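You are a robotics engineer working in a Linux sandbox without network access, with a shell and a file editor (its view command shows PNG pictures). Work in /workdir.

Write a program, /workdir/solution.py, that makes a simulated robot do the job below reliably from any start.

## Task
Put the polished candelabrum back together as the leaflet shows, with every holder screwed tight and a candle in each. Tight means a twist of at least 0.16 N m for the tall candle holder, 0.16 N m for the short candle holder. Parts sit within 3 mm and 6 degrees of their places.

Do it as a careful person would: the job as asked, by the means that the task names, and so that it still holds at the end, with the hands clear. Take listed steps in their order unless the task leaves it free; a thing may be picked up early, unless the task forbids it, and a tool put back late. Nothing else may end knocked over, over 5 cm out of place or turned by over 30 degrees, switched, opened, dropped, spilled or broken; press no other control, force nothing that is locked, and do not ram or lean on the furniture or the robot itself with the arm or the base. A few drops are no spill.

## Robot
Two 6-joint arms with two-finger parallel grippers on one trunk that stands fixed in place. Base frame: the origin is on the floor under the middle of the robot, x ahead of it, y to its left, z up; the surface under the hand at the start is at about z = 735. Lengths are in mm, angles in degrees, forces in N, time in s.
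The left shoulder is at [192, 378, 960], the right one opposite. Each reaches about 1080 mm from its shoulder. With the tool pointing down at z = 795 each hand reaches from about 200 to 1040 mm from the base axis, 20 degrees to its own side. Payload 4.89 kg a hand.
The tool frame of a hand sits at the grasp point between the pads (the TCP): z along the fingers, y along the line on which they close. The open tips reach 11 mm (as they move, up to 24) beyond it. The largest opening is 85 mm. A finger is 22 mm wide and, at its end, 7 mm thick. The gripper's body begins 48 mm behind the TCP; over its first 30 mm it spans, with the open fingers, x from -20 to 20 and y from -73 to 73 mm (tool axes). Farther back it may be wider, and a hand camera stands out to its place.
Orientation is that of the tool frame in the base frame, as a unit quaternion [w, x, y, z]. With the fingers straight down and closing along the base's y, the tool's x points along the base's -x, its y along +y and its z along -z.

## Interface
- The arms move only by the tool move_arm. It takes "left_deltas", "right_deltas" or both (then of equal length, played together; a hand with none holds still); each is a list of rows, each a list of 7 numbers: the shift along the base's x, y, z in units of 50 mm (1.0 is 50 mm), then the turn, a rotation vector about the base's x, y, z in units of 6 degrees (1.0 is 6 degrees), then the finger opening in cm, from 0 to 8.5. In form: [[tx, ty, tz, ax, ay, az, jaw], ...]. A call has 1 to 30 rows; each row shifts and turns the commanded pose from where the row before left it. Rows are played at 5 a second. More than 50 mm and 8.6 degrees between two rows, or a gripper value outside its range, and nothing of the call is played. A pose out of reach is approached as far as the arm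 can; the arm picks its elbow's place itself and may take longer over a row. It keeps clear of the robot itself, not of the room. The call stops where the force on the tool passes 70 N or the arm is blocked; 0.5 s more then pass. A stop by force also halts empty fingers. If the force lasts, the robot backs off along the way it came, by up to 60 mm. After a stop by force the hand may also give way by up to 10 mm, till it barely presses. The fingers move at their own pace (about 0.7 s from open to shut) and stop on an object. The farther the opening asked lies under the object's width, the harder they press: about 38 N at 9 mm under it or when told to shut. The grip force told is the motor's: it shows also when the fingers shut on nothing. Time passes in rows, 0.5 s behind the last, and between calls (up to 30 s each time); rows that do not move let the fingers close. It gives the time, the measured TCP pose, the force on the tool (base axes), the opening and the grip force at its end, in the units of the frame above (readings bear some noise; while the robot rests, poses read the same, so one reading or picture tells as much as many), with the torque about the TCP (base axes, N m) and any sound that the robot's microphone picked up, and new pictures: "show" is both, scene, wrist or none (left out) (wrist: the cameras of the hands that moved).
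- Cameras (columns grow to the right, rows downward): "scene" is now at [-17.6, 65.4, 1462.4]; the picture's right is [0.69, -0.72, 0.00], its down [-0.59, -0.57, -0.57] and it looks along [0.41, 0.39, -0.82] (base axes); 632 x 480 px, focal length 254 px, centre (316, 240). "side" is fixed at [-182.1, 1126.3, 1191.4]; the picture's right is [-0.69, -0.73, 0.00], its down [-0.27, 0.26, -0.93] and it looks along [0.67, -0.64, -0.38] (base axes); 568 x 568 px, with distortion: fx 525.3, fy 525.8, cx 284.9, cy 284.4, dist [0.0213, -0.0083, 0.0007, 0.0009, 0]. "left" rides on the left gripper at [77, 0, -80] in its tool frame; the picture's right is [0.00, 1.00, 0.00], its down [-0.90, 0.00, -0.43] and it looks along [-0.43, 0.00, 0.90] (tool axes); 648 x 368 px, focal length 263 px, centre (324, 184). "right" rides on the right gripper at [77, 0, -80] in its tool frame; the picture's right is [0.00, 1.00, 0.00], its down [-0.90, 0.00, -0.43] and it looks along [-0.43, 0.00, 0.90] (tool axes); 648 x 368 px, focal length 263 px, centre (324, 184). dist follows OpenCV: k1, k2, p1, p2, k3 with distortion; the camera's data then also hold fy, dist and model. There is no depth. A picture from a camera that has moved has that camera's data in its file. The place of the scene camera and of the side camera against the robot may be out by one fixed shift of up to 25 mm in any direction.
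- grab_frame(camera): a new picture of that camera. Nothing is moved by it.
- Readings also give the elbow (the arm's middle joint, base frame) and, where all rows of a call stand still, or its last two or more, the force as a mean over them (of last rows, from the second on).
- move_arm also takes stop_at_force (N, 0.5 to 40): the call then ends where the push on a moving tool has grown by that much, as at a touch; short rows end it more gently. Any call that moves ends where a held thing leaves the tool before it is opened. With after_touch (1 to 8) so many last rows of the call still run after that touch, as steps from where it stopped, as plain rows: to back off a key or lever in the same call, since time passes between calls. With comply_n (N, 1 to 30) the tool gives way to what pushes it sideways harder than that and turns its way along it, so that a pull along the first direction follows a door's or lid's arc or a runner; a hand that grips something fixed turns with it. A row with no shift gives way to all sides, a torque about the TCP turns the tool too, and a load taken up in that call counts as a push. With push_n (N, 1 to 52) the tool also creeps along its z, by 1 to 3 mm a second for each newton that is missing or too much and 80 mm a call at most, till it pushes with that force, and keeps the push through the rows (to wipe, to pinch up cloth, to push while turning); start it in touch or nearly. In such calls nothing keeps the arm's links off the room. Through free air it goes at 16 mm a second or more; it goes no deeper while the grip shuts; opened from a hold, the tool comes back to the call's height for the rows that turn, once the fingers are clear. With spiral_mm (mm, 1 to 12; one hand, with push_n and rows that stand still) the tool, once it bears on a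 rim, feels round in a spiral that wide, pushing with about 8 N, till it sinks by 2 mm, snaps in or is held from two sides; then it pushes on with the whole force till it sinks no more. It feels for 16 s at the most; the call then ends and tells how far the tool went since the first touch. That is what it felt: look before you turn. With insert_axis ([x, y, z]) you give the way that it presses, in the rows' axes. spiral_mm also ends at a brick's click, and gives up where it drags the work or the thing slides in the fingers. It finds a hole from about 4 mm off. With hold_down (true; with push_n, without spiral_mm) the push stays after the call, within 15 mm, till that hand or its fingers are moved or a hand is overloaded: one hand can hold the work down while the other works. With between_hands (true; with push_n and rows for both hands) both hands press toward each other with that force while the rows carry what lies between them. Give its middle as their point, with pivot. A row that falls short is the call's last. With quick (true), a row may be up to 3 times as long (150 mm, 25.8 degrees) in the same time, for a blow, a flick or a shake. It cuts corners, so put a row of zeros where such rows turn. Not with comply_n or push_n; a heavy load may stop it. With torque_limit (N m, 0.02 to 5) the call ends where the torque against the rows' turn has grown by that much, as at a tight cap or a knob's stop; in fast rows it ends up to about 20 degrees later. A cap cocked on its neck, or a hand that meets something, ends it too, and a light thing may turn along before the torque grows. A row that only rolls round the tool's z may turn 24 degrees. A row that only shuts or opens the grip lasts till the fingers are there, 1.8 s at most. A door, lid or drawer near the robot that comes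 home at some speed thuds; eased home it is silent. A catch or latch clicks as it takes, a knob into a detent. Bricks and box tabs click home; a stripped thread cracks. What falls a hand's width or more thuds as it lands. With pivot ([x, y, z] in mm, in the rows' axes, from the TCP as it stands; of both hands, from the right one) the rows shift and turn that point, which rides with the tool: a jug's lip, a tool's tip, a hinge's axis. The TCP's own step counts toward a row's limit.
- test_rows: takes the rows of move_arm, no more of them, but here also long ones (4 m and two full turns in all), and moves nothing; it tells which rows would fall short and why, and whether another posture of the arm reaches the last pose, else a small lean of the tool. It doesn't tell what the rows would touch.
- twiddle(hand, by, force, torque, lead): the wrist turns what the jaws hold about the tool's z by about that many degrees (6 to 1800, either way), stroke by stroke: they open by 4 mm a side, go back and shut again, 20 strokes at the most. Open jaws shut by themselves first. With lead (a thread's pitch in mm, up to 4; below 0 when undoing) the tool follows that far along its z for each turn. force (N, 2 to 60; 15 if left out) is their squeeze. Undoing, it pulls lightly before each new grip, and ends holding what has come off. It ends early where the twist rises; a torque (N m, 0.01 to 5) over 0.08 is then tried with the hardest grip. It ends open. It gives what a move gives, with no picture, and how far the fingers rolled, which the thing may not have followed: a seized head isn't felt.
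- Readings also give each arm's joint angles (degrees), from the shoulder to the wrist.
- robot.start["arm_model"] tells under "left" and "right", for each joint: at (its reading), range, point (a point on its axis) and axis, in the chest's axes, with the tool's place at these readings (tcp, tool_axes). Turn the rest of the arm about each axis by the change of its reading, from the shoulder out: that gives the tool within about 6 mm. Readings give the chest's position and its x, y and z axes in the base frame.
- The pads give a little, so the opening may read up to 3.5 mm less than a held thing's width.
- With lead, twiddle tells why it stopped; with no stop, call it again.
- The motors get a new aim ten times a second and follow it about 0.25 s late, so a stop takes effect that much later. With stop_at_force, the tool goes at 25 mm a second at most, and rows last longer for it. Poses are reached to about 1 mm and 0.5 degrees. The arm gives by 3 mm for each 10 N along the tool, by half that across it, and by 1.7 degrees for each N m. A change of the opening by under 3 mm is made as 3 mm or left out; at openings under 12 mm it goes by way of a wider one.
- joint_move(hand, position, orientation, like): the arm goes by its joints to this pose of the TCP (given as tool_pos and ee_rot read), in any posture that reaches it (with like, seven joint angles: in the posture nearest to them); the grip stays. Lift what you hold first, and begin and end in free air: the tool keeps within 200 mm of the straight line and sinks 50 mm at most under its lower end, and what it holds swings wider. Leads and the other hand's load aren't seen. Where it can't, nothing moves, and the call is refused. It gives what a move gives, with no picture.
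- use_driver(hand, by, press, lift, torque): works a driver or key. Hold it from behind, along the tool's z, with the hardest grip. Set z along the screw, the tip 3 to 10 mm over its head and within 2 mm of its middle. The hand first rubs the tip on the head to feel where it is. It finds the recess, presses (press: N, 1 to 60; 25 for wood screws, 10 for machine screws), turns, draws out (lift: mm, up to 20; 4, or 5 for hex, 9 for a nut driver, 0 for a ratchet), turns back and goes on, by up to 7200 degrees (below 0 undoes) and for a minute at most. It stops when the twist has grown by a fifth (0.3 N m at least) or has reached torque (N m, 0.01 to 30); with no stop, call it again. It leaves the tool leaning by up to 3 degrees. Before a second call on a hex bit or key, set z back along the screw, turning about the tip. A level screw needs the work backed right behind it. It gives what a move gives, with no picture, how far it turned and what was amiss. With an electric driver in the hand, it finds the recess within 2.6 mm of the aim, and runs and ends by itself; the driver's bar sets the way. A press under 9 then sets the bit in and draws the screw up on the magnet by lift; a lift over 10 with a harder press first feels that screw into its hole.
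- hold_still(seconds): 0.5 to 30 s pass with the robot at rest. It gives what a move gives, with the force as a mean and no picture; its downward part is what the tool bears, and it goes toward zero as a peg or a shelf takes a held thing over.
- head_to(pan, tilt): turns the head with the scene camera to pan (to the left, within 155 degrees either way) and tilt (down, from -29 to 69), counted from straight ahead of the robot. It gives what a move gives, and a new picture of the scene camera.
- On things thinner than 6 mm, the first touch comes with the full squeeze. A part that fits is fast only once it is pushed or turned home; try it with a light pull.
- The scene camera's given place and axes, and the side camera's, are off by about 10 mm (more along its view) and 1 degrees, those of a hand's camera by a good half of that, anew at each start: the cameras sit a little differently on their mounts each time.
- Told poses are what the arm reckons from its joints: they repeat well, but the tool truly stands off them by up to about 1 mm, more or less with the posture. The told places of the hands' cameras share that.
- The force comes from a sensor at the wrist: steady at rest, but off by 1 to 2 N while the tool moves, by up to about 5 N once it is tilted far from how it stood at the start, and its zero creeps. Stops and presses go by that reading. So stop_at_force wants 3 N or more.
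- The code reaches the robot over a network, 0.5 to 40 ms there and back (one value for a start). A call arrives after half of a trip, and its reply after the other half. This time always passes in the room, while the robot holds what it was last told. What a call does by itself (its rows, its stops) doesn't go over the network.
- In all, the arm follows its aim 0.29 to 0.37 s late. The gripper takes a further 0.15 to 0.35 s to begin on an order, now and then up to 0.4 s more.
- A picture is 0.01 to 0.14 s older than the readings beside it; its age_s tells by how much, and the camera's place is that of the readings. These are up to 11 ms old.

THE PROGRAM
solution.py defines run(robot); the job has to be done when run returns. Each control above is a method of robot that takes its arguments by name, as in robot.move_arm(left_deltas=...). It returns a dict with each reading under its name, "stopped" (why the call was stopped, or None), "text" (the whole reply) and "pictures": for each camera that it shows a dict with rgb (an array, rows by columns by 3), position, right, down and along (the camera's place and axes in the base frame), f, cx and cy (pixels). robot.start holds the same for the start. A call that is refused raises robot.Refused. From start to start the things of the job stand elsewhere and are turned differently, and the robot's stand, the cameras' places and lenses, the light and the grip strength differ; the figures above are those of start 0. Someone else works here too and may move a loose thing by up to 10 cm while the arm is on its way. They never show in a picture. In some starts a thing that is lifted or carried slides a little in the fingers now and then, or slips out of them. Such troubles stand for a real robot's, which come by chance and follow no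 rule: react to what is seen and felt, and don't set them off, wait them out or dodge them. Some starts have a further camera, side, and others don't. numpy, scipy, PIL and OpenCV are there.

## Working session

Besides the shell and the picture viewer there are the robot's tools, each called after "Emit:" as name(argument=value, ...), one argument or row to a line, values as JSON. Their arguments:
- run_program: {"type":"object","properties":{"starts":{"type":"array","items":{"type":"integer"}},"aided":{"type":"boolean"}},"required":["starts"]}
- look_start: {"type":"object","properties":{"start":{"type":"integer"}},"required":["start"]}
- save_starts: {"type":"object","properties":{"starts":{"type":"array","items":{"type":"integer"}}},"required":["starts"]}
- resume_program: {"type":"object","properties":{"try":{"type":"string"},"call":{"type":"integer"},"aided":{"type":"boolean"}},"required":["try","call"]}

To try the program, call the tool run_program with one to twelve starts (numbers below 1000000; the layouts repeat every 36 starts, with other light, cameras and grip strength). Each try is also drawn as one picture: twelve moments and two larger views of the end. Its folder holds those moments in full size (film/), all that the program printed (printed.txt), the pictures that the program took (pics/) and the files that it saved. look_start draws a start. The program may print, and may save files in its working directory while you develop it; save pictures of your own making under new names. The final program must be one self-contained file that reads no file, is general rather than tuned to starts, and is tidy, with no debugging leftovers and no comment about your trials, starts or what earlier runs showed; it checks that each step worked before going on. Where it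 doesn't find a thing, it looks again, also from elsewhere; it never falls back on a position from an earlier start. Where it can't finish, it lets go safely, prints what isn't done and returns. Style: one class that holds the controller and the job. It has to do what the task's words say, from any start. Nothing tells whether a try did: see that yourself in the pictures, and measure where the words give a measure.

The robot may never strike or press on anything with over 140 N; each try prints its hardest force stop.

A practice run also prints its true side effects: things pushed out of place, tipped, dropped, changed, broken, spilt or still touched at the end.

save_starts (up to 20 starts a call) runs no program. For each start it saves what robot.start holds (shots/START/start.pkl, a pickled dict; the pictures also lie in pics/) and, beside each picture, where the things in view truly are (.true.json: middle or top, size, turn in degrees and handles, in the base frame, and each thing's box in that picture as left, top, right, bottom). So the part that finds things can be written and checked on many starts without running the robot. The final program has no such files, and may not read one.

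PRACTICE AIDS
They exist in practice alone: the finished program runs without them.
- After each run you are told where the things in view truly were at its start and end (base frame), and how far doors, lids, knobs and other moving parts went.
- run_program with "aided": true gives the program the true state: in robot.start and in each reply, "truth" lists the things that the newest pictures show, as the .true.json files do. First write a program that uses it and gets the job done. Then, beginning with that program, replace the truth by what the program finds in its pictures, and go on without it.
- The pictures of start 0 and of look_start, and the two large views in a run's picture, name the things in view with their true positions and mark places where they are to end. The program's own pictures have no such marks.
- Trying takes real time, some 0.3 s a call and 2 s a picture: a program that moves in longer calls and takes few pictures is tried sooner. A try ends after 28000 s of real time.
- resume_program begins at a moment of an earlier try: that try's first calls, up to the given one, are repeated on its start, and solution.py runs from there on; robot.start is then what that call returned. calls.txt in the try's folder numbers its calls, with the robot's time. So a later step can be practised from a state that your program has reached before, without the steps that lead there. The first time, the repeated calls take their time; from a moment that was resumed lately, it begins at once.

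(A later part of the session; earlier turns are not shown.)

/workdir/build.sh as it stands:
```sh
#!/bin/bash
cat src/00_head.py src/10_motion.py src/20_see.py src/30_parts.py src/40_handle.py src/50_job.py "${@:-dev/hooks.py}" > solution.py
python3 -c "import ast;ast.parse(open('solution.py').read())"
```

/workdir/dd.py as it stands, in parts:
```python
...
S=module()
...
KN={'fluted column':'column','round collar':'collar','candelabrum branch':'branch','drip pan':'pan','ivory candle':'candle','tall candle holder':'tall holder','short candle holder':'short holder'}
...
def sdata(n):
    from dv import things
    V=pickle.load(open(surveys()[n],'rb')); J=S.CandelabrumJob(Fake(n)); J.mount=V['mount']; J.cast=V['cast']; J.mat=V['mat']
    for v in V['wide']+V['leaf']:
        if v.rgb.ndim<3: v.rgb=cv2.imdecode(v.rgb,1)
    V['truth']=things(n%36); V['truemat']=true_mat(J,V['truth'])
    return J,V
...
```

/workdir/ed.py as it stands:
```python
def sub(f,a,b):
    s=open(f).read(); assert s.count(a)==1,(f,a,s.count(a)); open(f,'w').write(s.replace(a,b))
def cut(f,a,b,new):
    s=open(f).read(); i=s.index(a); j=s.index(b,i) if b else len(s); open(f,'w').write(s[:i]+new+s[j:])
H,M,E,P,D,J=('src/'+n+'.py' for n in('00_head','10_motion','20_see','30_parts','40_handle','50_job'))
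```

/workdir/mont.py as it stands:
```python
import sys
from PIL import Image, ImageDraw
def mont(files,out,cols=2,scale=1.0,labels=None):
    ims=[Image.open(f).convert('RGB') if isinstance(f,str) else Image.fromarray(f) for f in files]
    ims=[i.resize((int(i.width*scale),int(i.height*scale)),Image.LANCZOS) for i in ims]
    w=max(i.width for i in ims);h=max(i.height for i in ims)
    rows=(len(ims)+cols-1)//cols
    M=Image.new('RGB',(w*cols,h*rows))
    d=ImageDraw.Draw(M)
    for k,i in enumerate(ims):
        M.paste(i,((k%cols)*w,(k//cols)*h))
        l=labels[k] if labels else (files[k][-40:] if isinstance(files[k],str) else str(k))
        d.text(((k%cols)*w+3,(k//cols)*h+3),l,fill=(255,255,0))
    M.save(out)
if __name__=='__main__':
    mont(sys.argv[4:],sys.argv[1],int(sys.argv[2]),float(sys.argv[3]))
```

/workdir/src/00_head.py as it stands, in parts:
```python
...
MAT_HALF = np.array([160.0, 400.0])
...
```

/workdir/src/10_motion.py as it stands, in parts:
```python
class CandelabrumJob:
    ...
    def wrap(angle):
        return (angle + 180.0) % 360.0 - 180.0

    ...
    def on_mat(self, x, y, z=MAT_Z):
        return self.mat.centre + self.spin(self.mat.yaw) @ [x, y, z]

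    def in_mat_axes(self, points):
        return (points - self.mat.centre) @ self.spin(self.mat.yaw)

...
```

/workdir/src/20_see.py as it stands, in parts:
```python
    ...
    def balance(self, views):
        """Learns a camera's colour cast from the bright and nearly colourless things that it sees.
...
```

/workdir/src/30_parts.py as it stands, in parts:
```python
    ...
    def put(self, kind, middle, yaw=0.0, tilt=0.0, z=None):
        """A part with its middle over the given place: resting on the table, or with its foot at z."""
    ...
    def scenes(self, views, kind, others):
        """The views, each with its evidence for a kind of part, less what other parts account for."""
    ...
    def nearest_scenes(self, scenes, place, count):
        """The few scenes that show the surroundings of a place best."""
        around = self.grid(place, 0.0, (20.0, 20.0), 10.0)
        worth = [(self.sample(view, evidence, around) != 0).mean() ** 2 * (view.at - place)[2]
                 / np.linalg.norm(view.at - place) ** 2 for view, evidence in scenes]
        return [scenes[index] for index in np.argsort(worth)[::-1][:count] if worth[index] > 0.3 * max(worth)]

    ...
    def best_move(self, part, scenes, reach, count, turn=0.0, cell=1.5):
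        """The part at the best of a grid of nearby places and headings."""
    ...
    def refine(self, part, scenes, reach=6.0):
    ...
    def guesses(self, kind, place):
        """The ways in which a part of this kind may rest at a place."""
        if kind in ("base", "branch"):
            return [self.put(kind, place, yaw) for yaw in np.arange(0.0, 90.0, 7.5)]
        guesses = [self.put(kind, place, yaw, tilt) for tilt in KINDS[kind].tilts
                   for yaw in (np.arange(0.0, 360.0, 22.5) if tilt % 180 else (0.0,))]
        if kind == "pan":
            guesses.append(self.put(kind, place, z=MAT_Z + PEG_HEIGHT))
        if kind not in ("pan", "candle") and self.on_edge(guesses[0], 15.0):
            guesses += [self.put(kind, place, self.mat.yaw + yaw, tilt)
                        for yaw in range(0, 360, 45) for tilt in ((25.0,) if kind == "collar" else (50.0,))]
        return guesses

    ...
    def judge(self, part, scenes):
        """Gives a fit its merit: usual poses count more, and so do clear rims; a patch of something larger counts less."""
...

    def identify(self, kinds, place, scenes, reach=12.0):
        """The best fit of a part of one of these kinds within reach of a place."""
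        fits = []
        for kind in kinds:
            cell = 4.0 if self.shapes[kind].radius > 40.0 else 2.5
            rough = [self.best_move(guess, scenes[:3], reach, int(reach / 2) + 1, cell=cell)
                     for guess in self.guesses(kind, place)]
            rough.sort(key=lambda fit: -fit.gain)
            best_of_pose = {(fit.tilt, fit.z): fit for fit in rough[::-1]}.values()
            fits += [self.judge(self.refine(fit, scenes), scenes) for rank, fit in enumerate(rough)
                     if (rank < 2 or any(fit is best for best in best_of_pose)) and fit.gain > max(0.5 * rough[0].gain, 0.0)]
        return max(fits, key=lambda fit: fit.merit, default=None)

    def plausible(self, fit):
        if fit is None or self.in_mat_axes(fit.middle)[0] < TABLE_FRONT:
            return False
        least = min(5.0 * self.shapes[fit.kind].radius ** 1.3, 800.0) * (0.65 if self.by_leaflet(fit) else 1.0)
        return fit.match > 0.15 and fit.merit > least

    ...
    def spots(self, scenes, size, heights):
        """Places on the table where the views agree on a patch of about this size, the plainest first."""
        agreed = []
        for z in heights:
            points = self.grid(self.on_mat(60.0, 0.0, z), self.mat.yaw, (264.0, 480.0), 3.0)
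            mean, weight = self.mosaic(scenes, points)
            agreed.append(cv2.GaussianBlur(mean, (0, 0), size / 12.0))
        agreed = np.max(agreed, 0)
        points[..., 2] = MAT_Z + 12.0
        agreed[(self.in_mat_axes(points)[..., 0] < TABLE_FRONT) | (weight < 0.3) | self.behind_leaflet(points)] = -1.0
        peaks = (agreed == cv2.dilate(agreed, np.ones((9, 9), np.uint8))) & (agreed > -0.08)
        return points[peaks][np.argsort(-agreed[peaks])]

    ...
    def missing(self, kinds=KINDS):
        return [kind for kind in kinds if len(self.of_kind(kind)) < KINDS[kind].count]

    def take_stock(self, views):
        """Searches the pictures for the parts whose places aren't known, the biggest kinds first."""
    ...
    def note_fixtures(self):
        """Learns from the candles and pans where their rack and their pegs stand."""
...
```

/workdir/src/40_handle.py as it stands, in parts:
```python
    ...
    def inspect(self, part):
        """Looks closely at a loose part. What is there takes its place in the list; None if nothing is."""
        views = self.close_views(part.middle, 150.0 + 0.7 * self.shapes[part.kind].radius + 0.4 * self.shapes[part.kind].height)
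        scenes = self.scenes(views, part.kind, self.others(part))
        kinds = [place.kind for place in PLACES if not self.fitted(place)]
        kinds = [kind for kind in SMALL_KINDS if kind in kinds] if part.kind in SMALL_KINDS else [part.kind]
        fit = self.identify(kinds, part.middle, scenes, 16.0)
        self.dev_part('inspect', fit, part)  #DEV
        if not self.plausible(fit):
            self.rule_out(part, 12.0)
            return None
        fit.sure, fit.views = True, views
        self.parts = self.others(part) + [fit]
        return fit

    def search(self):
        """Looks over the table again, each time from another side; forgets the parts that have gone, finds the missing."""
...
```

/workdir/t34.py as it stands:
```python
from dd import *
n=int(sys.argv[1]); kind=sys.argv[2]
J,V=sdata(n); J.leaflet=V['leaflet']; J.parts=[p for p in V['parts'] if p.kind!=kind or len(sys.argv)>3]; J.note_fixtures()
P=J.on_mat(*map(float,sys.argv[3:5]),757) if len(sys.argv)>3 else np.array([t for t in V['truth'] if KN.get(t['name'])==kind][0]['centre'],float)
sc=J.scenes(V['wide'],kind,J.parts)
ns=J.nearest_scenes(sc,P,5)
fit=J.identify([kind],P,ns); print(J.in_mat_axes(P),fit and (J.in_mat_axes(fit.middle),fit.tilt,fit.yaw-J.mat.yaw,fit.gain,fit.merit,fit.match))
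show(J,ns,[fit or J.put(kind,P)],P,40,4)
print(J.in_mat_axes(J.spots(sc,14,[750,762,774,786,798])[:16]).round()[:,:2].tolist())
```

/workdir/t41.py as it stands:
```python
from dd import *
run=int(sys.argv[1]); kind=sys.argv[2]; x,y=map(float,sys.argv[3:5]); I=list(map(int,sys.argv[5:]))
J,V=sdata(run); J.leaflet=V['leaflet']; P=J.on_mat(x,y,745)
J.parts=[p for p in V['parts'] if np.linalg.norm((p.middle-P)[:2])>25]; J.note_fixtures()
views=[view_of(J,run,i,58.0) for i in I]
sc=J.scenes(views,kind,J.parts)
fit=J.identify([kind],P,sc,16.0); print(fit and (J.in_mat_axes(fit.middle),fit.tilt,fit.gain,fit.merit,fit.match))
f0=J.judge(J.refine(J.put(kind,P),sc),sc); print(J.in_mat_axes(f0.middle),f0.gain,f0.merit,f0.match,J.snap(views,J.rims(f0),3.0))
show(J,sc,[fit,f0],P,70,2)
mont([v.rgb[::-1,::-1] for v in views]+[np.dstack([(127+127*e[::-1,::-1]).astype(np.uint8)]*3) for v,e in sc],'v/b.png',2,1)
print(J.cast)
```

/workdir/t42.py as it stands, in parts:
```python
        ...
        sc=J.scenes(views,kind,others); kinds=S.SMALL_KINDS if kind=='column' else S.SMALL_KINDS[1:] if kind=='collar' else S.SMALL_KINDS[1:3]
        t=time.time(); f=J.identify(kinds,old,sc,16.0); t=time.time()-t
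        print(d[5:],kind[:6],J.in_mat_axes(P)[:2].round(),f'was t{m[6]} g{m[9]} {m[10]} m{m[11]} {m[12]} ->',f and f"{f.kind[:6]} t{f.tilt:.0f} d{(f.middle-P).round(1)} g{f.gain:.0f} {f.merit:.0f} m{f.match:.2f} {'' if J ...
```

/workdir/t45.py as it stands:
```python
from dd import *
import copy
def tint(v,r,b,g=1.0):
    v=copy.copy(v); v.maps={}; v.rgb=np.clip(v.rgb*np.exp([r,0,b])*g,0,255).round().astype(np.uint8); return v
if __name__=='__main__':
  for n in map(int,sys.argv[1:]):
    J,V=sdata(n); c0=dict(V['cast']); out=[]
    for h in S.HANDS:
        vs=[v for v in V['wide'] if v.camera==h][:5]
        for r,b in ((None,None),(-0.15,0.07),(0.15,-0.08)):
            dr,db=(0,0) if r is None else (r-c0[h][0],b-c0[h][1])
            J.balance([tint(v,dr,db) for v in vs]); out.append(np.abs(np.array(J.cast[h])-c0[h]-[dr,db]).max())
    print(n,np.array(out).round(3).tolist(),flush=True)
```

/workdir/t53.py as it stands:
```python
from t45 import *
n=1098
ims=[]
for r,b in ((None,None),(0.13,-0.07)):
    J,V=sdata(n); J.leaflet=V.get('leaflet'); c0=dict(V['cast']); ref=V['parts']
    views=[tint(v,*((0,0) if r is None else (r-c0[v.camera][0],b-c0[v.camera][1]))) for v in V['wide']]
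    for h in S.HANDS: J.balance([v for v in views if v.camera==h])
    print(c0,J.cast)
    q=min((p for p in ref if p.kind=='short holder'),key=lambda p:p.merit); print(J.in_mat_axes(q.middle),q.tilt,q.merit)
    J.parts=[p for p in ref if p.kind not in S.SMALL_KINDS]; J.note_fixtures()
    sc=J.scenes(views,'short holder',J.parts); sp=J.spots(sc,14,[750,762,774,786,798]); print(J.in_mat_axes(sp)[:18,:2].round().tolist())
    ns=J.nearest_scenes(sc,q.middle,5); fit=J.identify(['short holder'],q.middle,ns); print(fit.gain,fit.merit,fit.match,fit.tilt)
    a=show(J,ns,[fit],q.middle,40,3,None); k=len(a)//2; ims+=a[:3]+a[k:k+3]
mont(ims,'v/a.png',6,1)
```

View /workdir/v/a.png

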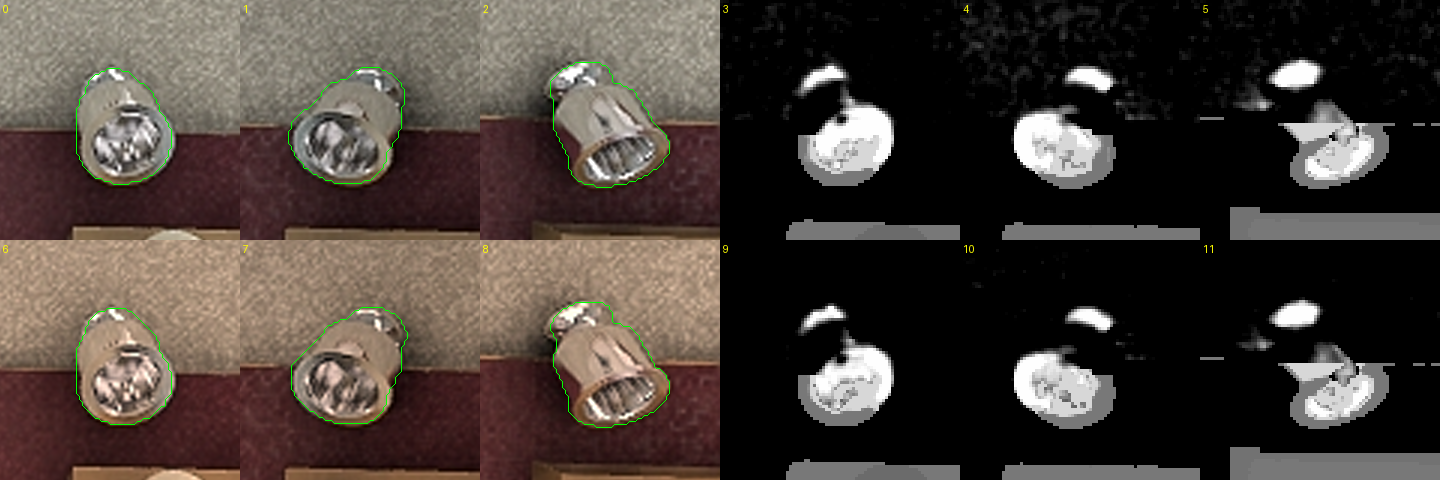

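```bash
cd /workdir; cat >> t53.py <<'E'
for s in sp[:10]:
    ns=J.nearest_scenes(sc,s,5)
    for reach in (12.0,16.0):
        t=time.time(); f=J.identify(S.SMALL_KINDS,s,ns,reach); print(J.in_mat_axes(s)[:2],reach,f and (f.kind,J.in_mat_axes(f.middle).round().tolist(),round(f.tilt),round(f.merit),round(f.match,2)),round(time.time()-t,1))
E
python t53.py | tail -20
```

```text
[-111.  -81.] 12.0 ('tall holder', [-111.0, -92.0, 757.0], 82, 635, np.float64(0.72)) 0.5
[-111.  -81.] 16.0 ('tall holder', [-111.0, -92.0, 757.0], 82, 635, np.float64(0.72)) 0.5
[-54. 348.] 12.0 ('short holder', [-62.0, 346.0, 758.0], 87, 521, np.float64(0.71)) 0.5
[-54. 348.] 16.0 ('short holder', [-62.0, 346.0, 758.0], 87, 521, np.float64(0.71)) 0.5
[-123.  264.] 12.0 ('short holder', [-116.0, 264.0, 762.0], 0, 847, np.float64(0.83)) 0.3
[-123.  264.] 16.0 ('short holder', [-116.0, 264.0, 762.0], 0, 847, np.float64(0.83)) 0.3
[-96. 168.] 12.0 ('short holder', [-93.0, 170.0, 758.0], 87, 391, np.float64(0.51)) 0.3
[-96. 168.] 16.0 ('short holder', [-93.0, 170.0, 758.0], 87, 391, np.float64(0.51)) 0.3
[-147.   33.] 12.0 ('column', [-145.0, 40.0, 772.0], 0, 880, np.float64(0.75)) 0.6
[-147.   33.] 16.0 ('column', [-145.0, 40.0, 772.0], 0, 880, np.float64(0.75)) 0.7
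[-84. 339.] 12.0 ('short holder', [-62.0, 346.0, 758.0], 87, 519, np.float64(0.71)) 0.4
[-84. 339.] 16.0 ('short holder', [-62.0, 346.0, 758.0], 87, 521, np.float64(0.71)) 0.5
[147. -99.] 12.0 ('collar', [149.0, -97.0, 759.0], 111, 111, np.float64(0.46)) 1.0
[147. -99.] 16.0 ('collar', [149.0, -97.0, 759.0], 111, 111, np.float64(0.46)) 1.2
[ 198. -210.] 12.0 ('collar', [200.0, -217.0, 745.0], 0, 313, np.float64(0.48)) 0.5
[ 198. -210.] 16.0 ('collar', [200.0, -217.0, 745.0], 0, 313, np.float64(0.48)) 0.5
[177. -96.] 12.0 ('tall holder', [158.0, -106.0, 755.0], 68, -50, np.float64(-0.08)) 0.5
[177. -96.] 16.0 ('short holder', [159.0, -98.0, 756.0], 45, 284, np.float64(0.3)) 0.7
[ 108. -120.] 12.0 None 0.2
[ 108. -120.] 16.0 None 0.3
```

```bash
cd /workdir; cat > e1.py <<'E'
from ed import *
sub(P,'''            guesses += [self.put(kind, place, self.mat.yaw + yaw, tilt)
                        for yaw in range(0, 360, 45) for tilt in ((25.0,) if kind == "collar" else (50.0,))]
''','''            local = self.in_mat_axes(place)[:2]
            across = np.argmax(np.abs(local) - MAT_HALF)
            local[across] = np.sign(local[across]) * MAT_HALF[across]
            guesses += [self.put(kind, self.on_mat(*local), self.mat.yaw + yaw, 25.0 if kind == "collar" else 50.0)
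                        for yaw in range(0, 360, 45)]
''')
sub(P,'''    def identify(self, kinds, place, scenes, reach=12.0):
        """The best fit of a part of one of these kinds within reach of a place."""''','''    def identify(self, kinds, place, scenes):
        """The best fit of a part of one of these kinds near a place."""''')
sub(P,'''            rough = [self.best_move(guess, scenes[:3], reach, int(reach / 2) + 1, cell=cell)
                     for guess in self.guesses(kind, place)]
''','''            rough = [self.best_move(guess, scenes[:3], 16.0, 9, cell=cell) for guess in self.guesses(kind, place)]
''')
sub(D,'self.identify(kinds, part.middle, scenes, 16.0)','self.identify(kinds, part.middle, scenes)')
sub(P,'& (agreed > -0.08)','& (agreed > -0.08) & (agreed != 0.0)')
E
python e1.py; ./build.sh; sed -i 's/,sc,16.0)/,sc)/' t41.py t42.py; cat > t54.py <<'E'
"""take_stock with a fresh balance, against the truth"""
from dd import *
for n in map(int,sys.argv[1:]):
    J,V=sdata(n); J.leaflet=V.get('leaflet'); ref=V['parts']
    for h in S.HANDS: J.balance([v for v in V['wide'] if v.camera==h])
    t=time.time(); J.take_stock(V['wide']); out=[]; t=time.time()-t
    for T in V['truth']:
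        k=KN.get(T['name'])
        if not k: continue
        p=min(J.parts,key=lambda p:np.linalg.norm(p.middle-T['centre'])); d=np.linalg.norm(p.middle-T['centre'])
        if d>6 or p.kind!=k: out.append(f"{k}@{J.in_mat_axes(np.array(T['centre']))[:2].round()} t{T['tilt']} -> {p.kind} {d:.0f}")
    extra=[f"{p.kind}@{J.in_mat_axes(p.middle)[:2].round()} t{p.tilt:.0f} {p.merit:.0f}" for p in J.parts if p.kind!='base' and min(np.linalg.norm(p.middle-T['centre']) for T in V['truth'])>15]
    print(n,n%36,'missing',J.missing(),'wrong',out,'extra',extra,'weakest',round(min(p.merit for p in J.parts)),f'{t:.0f}s',flush=True)
E
A="720 721 722 723 724 725 727 729 730 731 736 743 748 749 751 754 755 766 1081 1083 1084"; B="1086 1088 1089 1090 1091 1092 1093 1094 1095 1097 1098 1099 1100 1101 1102 1104 1105 1106 1107 1110 33 32"
OMP_NUM_THREADS=1 python t54.py $A > v/r0.txt & OMP_NUM_THREADS=1 python t54.py $B > v/r1.txt; wait; cat v/r0.txt v/r1.txt
```

```text
720 0 missing [] wrong [] extra ['short holder@[  52. -183.] t87 586'] weakest 473 18s
721 1 missing [] wrong [] extra ['short holder@[148.  80.] t88 465'] weakest 370 15s
722 2 missing [] wrong [] extra ['short holder@[203.  45.] t87 284'] weakest 284 13s
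723 3 missing [] wrong ['tall holder@[209. -24.] t81 -> short holder 7', 'short holder@[-180.  339.] t0 -> tall holder 8'] extra ['short holder@[-123.  -45.] t87 591'] weakest 406 16s
724 4 missing [] wrong [] extra ['short holder@[264.  56.] t87 407'] weakest 382 15s
725 5 missing [] wrong [] extra ['short holder@[81. -1.] t87 566'] weakest 336 15s
727 7 missing [] wrong [] extra ['short holder@[ -62. -119.] t87 602'] weakest 241 14s
729 9 missing [] wrong [] extra ['short holder@[-90.  91.] t87 492'] weakest 492 14s
730 10 missing [] wrong [] extra ['short holder@[213. -59.] t87 357'] weakest 357 16s
731 11 missing [] wrong [] extra ['short holder@[ 193. -157.] t87 351'] weakest 351 16s
736 16 missing [] wrong [] extra ['short holder@[-121.  -69.] t87 596'] weakest 342 15s
743 23 missing [] wrong [] extra ['short holder@[ 171. -134.] t94 284'] weakest 284 16s
748 28 missing [] wrong [] extra ['short holder@[263. 109.] t87 425'] weakest 425 15s
749 29 missing [] wrong [] extra ['short holder@[-2. 93.] t87 401'] weakest 243 13s
751 31 missing [] wrong [] extra ['short holder@[ 148. -149.] t83 296'] weakest 296 19s
754 34 missing [] wrong [] extra ['short holder@[124.  14.] t87 591'] weakest 559 14s
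755 35 missing [] wrong [] extra ['short holder@[135. -54.] t87 374'] weakest 374 15s
766 10 missing [] wrong [] extra ['short holder@[212. -60.] t87 388'] weakest 388 13s
1081 1 missing [] wrong [] extra ['short holder@[146.  80.] t86 512'] weakest 450 14s
1083 3 missing [] wrong [] extra ['short holder@[-123.  -45.] t87 644'] weakest 440 15s
1084 4 missing [] wrong [] extra ['short holder@[264.  57.] t87 419'] weakest 419 13s
1086 6 missing [] wrong [] extra ['short holder@[  41. -202.] t87 597'] weakest 512 14s
1088 8 missing [] wrong [] extra ['short holder@[  37. -170.] t87 597'] weakest 479 13s
1089 9 missing [] wrong [] extra ['short holder@[-89.  92.] t87 487'] weakest 487 15s
1090 10 missing [] wrong [] extra ['short holder@[212. -60.] t87 344'] weakest 344 15s
1091 11 missing [] wrong [] extra ['short holder@[ 193. -157.] t87 370'] weakest 370 15s
1092 12 missing [] wrong ['tall holder@[217.  81.] t81 -> short holder 8', 'short holder@[-107.  400.] t46 -> tall holder 7'] extra ['short holder@[  40. -150.] t87 529'] weakest 405 14s
1093 13 missing [] wrong [] extra ['short holder@[  -4. -108.] t87 516'] weakest 364 15s
1094 14 missing [] wrong [] extra ['short holder@[260.  68.] t87 408'] weakest 408 16s
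1095 15 missing [] wrong [] extra ['short holder@[ 67. -32.] t87 626'] weakest 450 14s
1097 17 missing [] wrong [] extra ['short holder@[ 248. -273.] t87 391'] weakest 391 17s
1098 18 missing [] wrong [] extra ['short holder@[160. -99.] t45 317'] weakest 317 15s
1099 19 missing [] wrong [] extra ['short holder@[ 215. -101.] t87 430'] weakest 417 17s
1100 20 missing [] wrong [] extra ['short holder@[205.  33.] t87 367'] weakest 367 15s
1101 21 missing [] wrong [] extra ['short holder@[  40. -178.] t87 529'] weakest 488 15s
1102 22 missing [] wrong [] extra ['short holder@[-160.  -49.] t48 499'] weakest 499 16s
1104 24 missing [] wrong [] extra ['short holder@[220.  -7.] t87 270'] weakest 270 13s
1105 25 missing [] wrong [] extra ['short holder@[  57. -153.] t87 562'] weakest 562 13s
1106 26 missing [] wrong [] extra ['short holder@[-149.   50.] t75 432'] weakest 432 14s
1107 27 missing [] wrong [] extra ['short holder@[54. 83.] t87 586'] weakest 445 13s
1110 30 missing ['collar'] wrong ['collar@[-177.  119.] t4 -> short holder 92'] extra ['short holder@[207.  47.] t87 316'] weakest 316 15s
33 33 missing [] wrong [] extra ['short holder@[131.  52.] t87 551'] weakest 551 13sTraceback (most recent call last):
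  File "/workdir/t54.py", line 4, in <module>
    J,V=sdata(n); J.leaflet=V.get('leaflet'); ref=V['parts']
        ~~~~~^^^
  File "/workdir/dd.py", line 53, in sdata
    V=pickle.load(open(surveys()[n],'rb')); J=S.CandelabrumJob(Fake(n)); J.mount=V['mount']; J.cast=V['cast']; J.mat=V['mat']
                       ~~~~~~~~~^^^
KeyError: 32
```

```bash
cd /workdir; python t34.py 1110 collar; grep -n "search\|collar" runs/038_start1110/log.txt | cut -c1-120 | head
```

```text
[-177.32  119.25  746.  ] (array([-176.87,  118.41,  745.  ]), 0, np.float64(45.0), np.float64(345.19231939181475), np.float64(589.2633104020374), np.float64(0.7360820213278495))
[[-168.0, 117.0], [-117.0, -477.0], [279.0, -309.0], [303.0, -318.0], [324.0, 153.0], [237.0, -276.0], [-195.0, -393.0], [87.0, -192.0], [87.0, -255.0], [87.0, -300.0], [87.0, -126.0], [111.0, -315.0], [87.0, -354.0]]
7:[90 #45 p20] stock missing [] base [-23  -1 814] t0 8712 | candle [ 100 -220  793] t0 1011 | candle [ 100 -340  793] t
20:[160 #73 p27] ===== collar None
21:[167 #77 p29] inspect collar [-177.  119.  745.] t 0 y 45 d [0.  0.4 0. ] g 342 530 m 0.65 err [-0.4 -0.5  0. ] t0
23:[182 #84 p32]   still collar 0.73 0.73
24:[182 #84 p32] exact collar [-176.  119.  746.] t 0 y 45 d [ 1.  -0.5  1. ] g 0 0 m 0.0 err [ 0.6 -1.   1. ] t0
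25:[186 #87 p32] pick collar left [-45.   0.] bite 8.5 open 52.3 cost 8 w 33.9 21.2 [ 0.6 -0.3  0.3]
30:[206 #99 p33] placed collar [-23.  -0. 841.] t 0 y 90 d [0. 0. 0.] g 0 0 m 0.0 no truth
31:[206 #100 p34]   sits collar 0.44
171:[1339 #432 p110] search 1 ['short holder']
```

View /workdir/v/a.png

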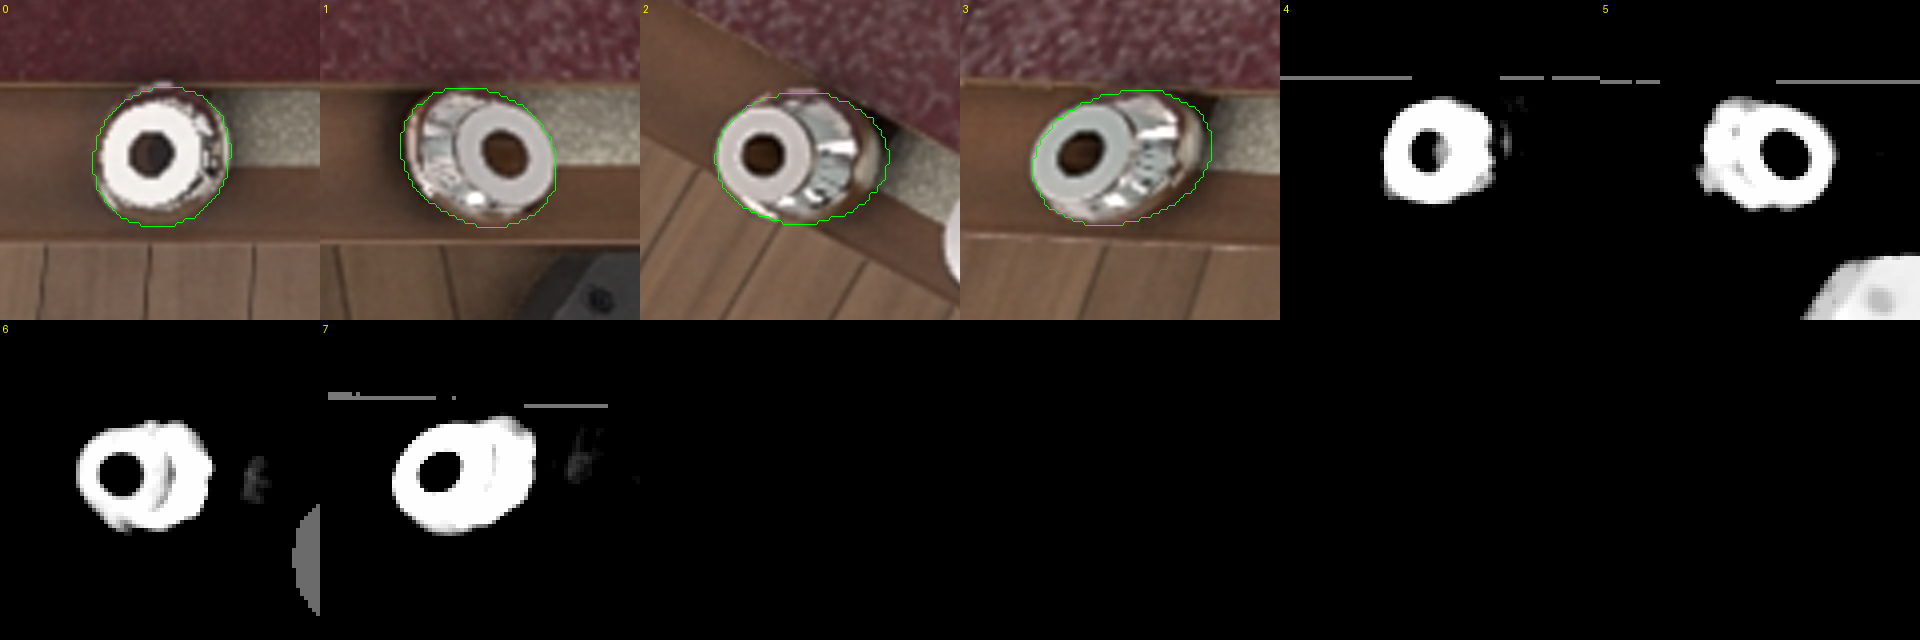

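```bash
cd /workdir; cat > t55.py <<'E'
from dd import *
n=int(sys.argv[1]); kind=sys.argv[2]; J,V=sdata(n); J.leaflet=V['leaflet']
for h in S.HANDS: J.balance([v for v in V['wide'] if v.camera==h])
J.parts=[p for p in V['parts'] if p.kind not in S.SMALL_KINDS]; J.note_fixtures()
sc=J.scenes(V['wide'],kind,J.parts); sp=J.spots(sc,14,[750,762,774,786,798]); P=J.on_mat(*map(float,sys.argv[3:5]),755)
s=min(sp,key=lambda s:np.linalg.norm(s-P)); print(J.in_mat_axes(s)); ns=J.nearest_scenes(sc,s,5)
f=lambda p:f"{J.in_mat_axes(p.middle).round(1)} t{p.tilt:.0f} y{J.wrap(p.yaw-J.mat.yaw):.0f} g{p.gain:.0f} {p.merit:.0f}"
for g in J.guesses(kind,s):
    r=J.best_move(g,ns[:3],16.0,9,cell=2.5)
    if g.tilt not in (90,87,82): print(f(g),'>',f(r),'>',f(J.judge(J.refine(r,ns),ns)))
print(f(J.identify([kind],s,ns)))
E
python t55.py 1110 collar -177 119
```

```text
[-171.  111.  755.]
[-171.  111.  753.] t0 y45 g0 0 > [-176.7  116.7  745. ] t0 y45 g58 0 > [-176.8  118.2  745. ] t0 y45 g361 600
[-160.   111.   757.2] t25 y0 g0 0 > [-177.   111.   749.2] t25 y0 g-69 0 > [-178.6  116.3  749.2] t25 y38 g245 126
[-160.   111.   757.2] t25 y45 g0 0 > [-179.8  113.8  749.2] t25 y45 g-40 0 > [-177.1  115.8  749.2] t25 y83 g252 121
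[-160.   111.   757.2] t25 y90 g0 0 > [-177.   116.7  749.2] t25 y90 g8 0 > [-176.8  118.5  745. ] t0 y45 g364 605
[-160.   111.   756.5] t25 y135 g0 0 > [-174.1  113.8  749.4] t25 y135 g51 0 > [-176.9  118.7  745. ] t0 y45 g361 604
[-160.  111.  754.] t25 y-180 g0 0 > [-174.1  113.8  749.2] t25 y-180 g73 0 > [-176.9  118.6  745. ] t0 y45 g363 606
[-160.   111.   756.2] t25 y-135 g0 0 > [-174.1  119.5  749.7] t25 y-135 g12 0 > [-177.   118.4  745. ] t0 y45 g363 603
[-160.   111.   757.1] t25 y-90 g0 0 > [-177.   116.7  749.2] t25 y-90 g14 0 > [-177.   118.3  745. ] t0 y45 g362 602
[-160.   111.   757.2] t25 y-45 g0 0 > [-177.   116.7  749.2] t25 y-45 g-4 0 > [-178.2  116.6  749.2] t25 y-16 g233 159
[-176.5  114.1  752.2] t90 y174 g139 73
```

```bash
cd /workdir; cat > e1.py <<'E'
from ed import *
cut(P,'    def identify(self','    def plausible(','''    def rough_fit(self, guess, scenes):
        """The best place near a guess; looked for once more if the ground there is at another height."""
        cell = 4.0 if self.shapes[guess.kind].radius > 40.0 else 2.5
        fit = self.best_move(guess, scenes, 16.0, 9, cell=cell)
        return self.best_move(fit, scenes, 8.0, 5, cell=cell) if abs(fit.middle[2] - guess.middle[2]) > 2.0 else fit

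    def identify(self, kinds, place, scenes):
        """The best fit of a part of one of these kinds near a place."""
        fits = []
        for kind in kinds:
            rough = sorted((self.rough_fit(guess, scenes[:3]) for guess in self.guesses(kind, place)), key=lambda fit: -fit.gain)
            best_of_pose = {(fit.tilt, fit.z): fit for fit in rough[::-1]}.values()
            fits += [self.judge(self.refine(fit, scenes), scenes) for rank, fit in enumerate(rough)
                     if (rank < 2 or any(fit is best for best in best_of_pose))
                     and fit.gain > max((0.5 if fit.tilt else 0.2) * rough[0].gain, 0.0)]
        return max(fits, key=lambda fit: fit.merit, default=None)

''')
E
python e1.py; ./build.sh; A="720 721 722 723 724 725 727 729 730 731 736 743 748 749 751 754 755 766 1081 1083 1084"; B="1086 1088 1089 1090 1091 1092 1093 1094 1095 1097 1098 1099 1100 1101 1102 1104 1105 1106 1107 1110 33"
OMP_NUM_THREADS=1 python t54.py $A > v/r0.txt & OMP_NUM_THREADS=1 python t54.py $B > v/r1.txt; wait; cat v/r0.txt v/r1.txt | grep -v "missing \[\] wrong \[\] extra \['short holder@[^,]*\] weakest"; cat v/r0.txt v/r1.txt | awk '{printf "%s:%s ",$1,$(NF-1)}'
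```

```text
723 3 missing [] wrong ['tall holder@[209. -24.] t81 -> short holder 7', 'short holder@[-180.  339.] t0 -> tall holder 8'] extra ['short holder@[-123.  -45.] t87 591'] weakest 406 14s
1092 12 missing [] wrong ['tall holder@[217.  81.] t81 -> short holder 8', 'short holder@[-107.  400.] t46 -> tall holder 7'] extra ['short holder@[  40. -150.] t87 529'] weakest 405 12s
720:473 721:370 722:284 723:406 724:382 725:336 727:241 729:492 730:357 731:351 736:342 743:284 748:425 749:243 751:296 754:559 755:374 766:388 1081:450 1083:440 1084:419 1086:511 1088:479 1089:487 1090:344 1091:370 1092:405 1093:364 1094:408 1095:450 1097:391 1098:317 1099:345 1100:367 1101:488 1102:499 1104:270 1105:562 1106:430 1107:445 1110:316 33:551 
```

```bash
cd /workdir; OMP_NUM_THREADS=1 python t42.py col,holder runs/037_* > v/r2.txt & OMP_NUM_THREADS=1 python t42.py col,holder runs/038_* > v/r3.txt; wait; python - <<'E'
import re,numpy as np
n=0
for l in open('/workdir/v/r2.txt').readlines()+open('/workdir/v/r3.txt').readlines():
    n+=1; m=re.search(r'was t(\S+) g\S+ (\S+) .* -> .* t(\S+) d\[(.*?)\] g\S+ (\S+)',l)
    if not m or 'IMPL' in l or 'KIND' in l or abs(float(m[1])-float(m[3]))>8 or np.abs(np.array(m[4].split(),float)).max()>2.5 or float(m[5])<300: print(l.strip()[:190])
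print(n)
E
```

```text
037_start1095 column [ 337. -124.] was t81 g1302 527 m0.98 no truth -> None
037_start1095 column [ 365. -112.] was t81 g1210 360 m0.99 no truth -> None
037_start1095 column [ 384. -105.] was t81 g1224 343 m1.0 no truth -> None
038_start1095 collar [ 229. -233.] was t90 g114 62 m0.25 err [-2.8 -4.8  7.2] t0 -> collar t0 d[ 3.3  4.9 -7. ] g340 545 m0.65  0.3s
038_start1099 short  [-157.  251.] was t76 g222 187 m0.28 err [ 1.5 -2.2  2.7] t47 -> short  t50 d[-1.5  2.2 -1.8] g221 293 m0.35  0.2s
038_start1102 short  [-160.  -49.] was t66 g305 277 m0.39 no truth -> short  t68 d[0.8 0.  0.4] g303 274 m0.39  0.3s
038_start1110 short  [207.  47.] was t87 g293 289 m0.47 no truth -> short  t87 d[-0.  -0.2 -0.1] g276 272 m0.44  0.2s
228
```

```bash
cd /workdir; sed -e 's/^        t=time.time(); f=J.identify.*/        a,b=[J.identify([k],old,sc) for k in ("tall holder","short holder")]; a,b=[(x.merit if x else 0) for x in (a,b)]; print(d[5:],kind[:5],J.in_mat_axes(P)[:2].round(),m[6],round(a),round(b),round((a-b)*(1 if "tall" in kind else -1)),flush=True); continue/' t42.py > t56.py; OMP_NUM_THREADS=1 python t56.py holder runs/037_* runs/032_start7[23]* > v/r2.txt & OMP_NUM_THREADS=1 python t56.py holder runs/038_* runs/032_start7[45]* > v/r3.txt; wait; cat v/r2.txt v/r3.txt | awk '{print $NF, $0}' | sort -n | head -16; cat v/r2.txt v/r3.txt | wc -l
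```

```text
26 032_start725 short [ 99. -19.] 87 444 469 26
42 032_start722 short [203.  48.] 87 334 376 42
52 032_start725 short [  32. -224.] 87 519 571 52
74 032_start720 tall  [119. 182.] 0 911 836 74
74 038_start1110 short [207.  47.] 87 198 272 74
80 037_start1094 short [261.  69.] 87 360 440 80
81 037_start1081 short [147.  81.] 86 541 621 81
85 037_start1092 short [  40. -150.] 87 476 561 85
85 038_start1104 short [220.  -7.] 87 264 349 85
95 038_start1097 tall  [200. -67.] 82 421 326 95
96 032_start730 short [212. -59.] 87 329 425 96
96 032_start743 short [ 172. -130.] 93 332 427 96
97 038_start1110 tall  [248.   2.] 82 406 308 97
100 032_start751 short [106. 360.] 87 446 546 100
100 038_start1101 tall  [   2. -359.] 82 657 556 100
102 038_start1110 tall  [   1. -360.] 82 668 565 102
271
```

```bash
cd /workdir && cat build.sh && wc -l src/*.py dev/*.py solution.py && ls runs | tail -15
```

```text
#!/bin/bash
cat src/00_head.py src/10_motion.py src/20_see.py src/30_parts.py src/40_handle.py src/50_job.py "${@:-dev/hooks.py}" > solution.py
python3 -c "import ast;ast.parse(open('solution.py').read())"
   109 src/00_head.py
   429 src/10_motion.py
   325 src/20_see.py
   392 src/30_parts.py
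   370 src/40_handle.py
   283 src/50_job.py
    15 dev/collect.py
    18 dev/drops.py
     9 dev/e1.py
    23 dev/e10.py
    19 dev/e11.py
    36 dev/e2.py
    35 dev/e3.py
    28 dev/e4.py
    28 dev/e5.py
    10 dev/e6.py
    27 dev/e7.py
    13 dev/e8.py
    42 dev/e9.py
    50 dev/hooks.py
    48 dev/lib0.py
    11 dev/res.py
     5 dev/x1.py
  1958 solution.py
  4283 total
037_start1093
037_start1094
037_start1095
038_start1095
038_start1097
038_start1098
038_start1099
038_start1100
038_start1101
038_start1102
038_start1104
038_start1105
038_start1106
038_start1107
038_start1110
```

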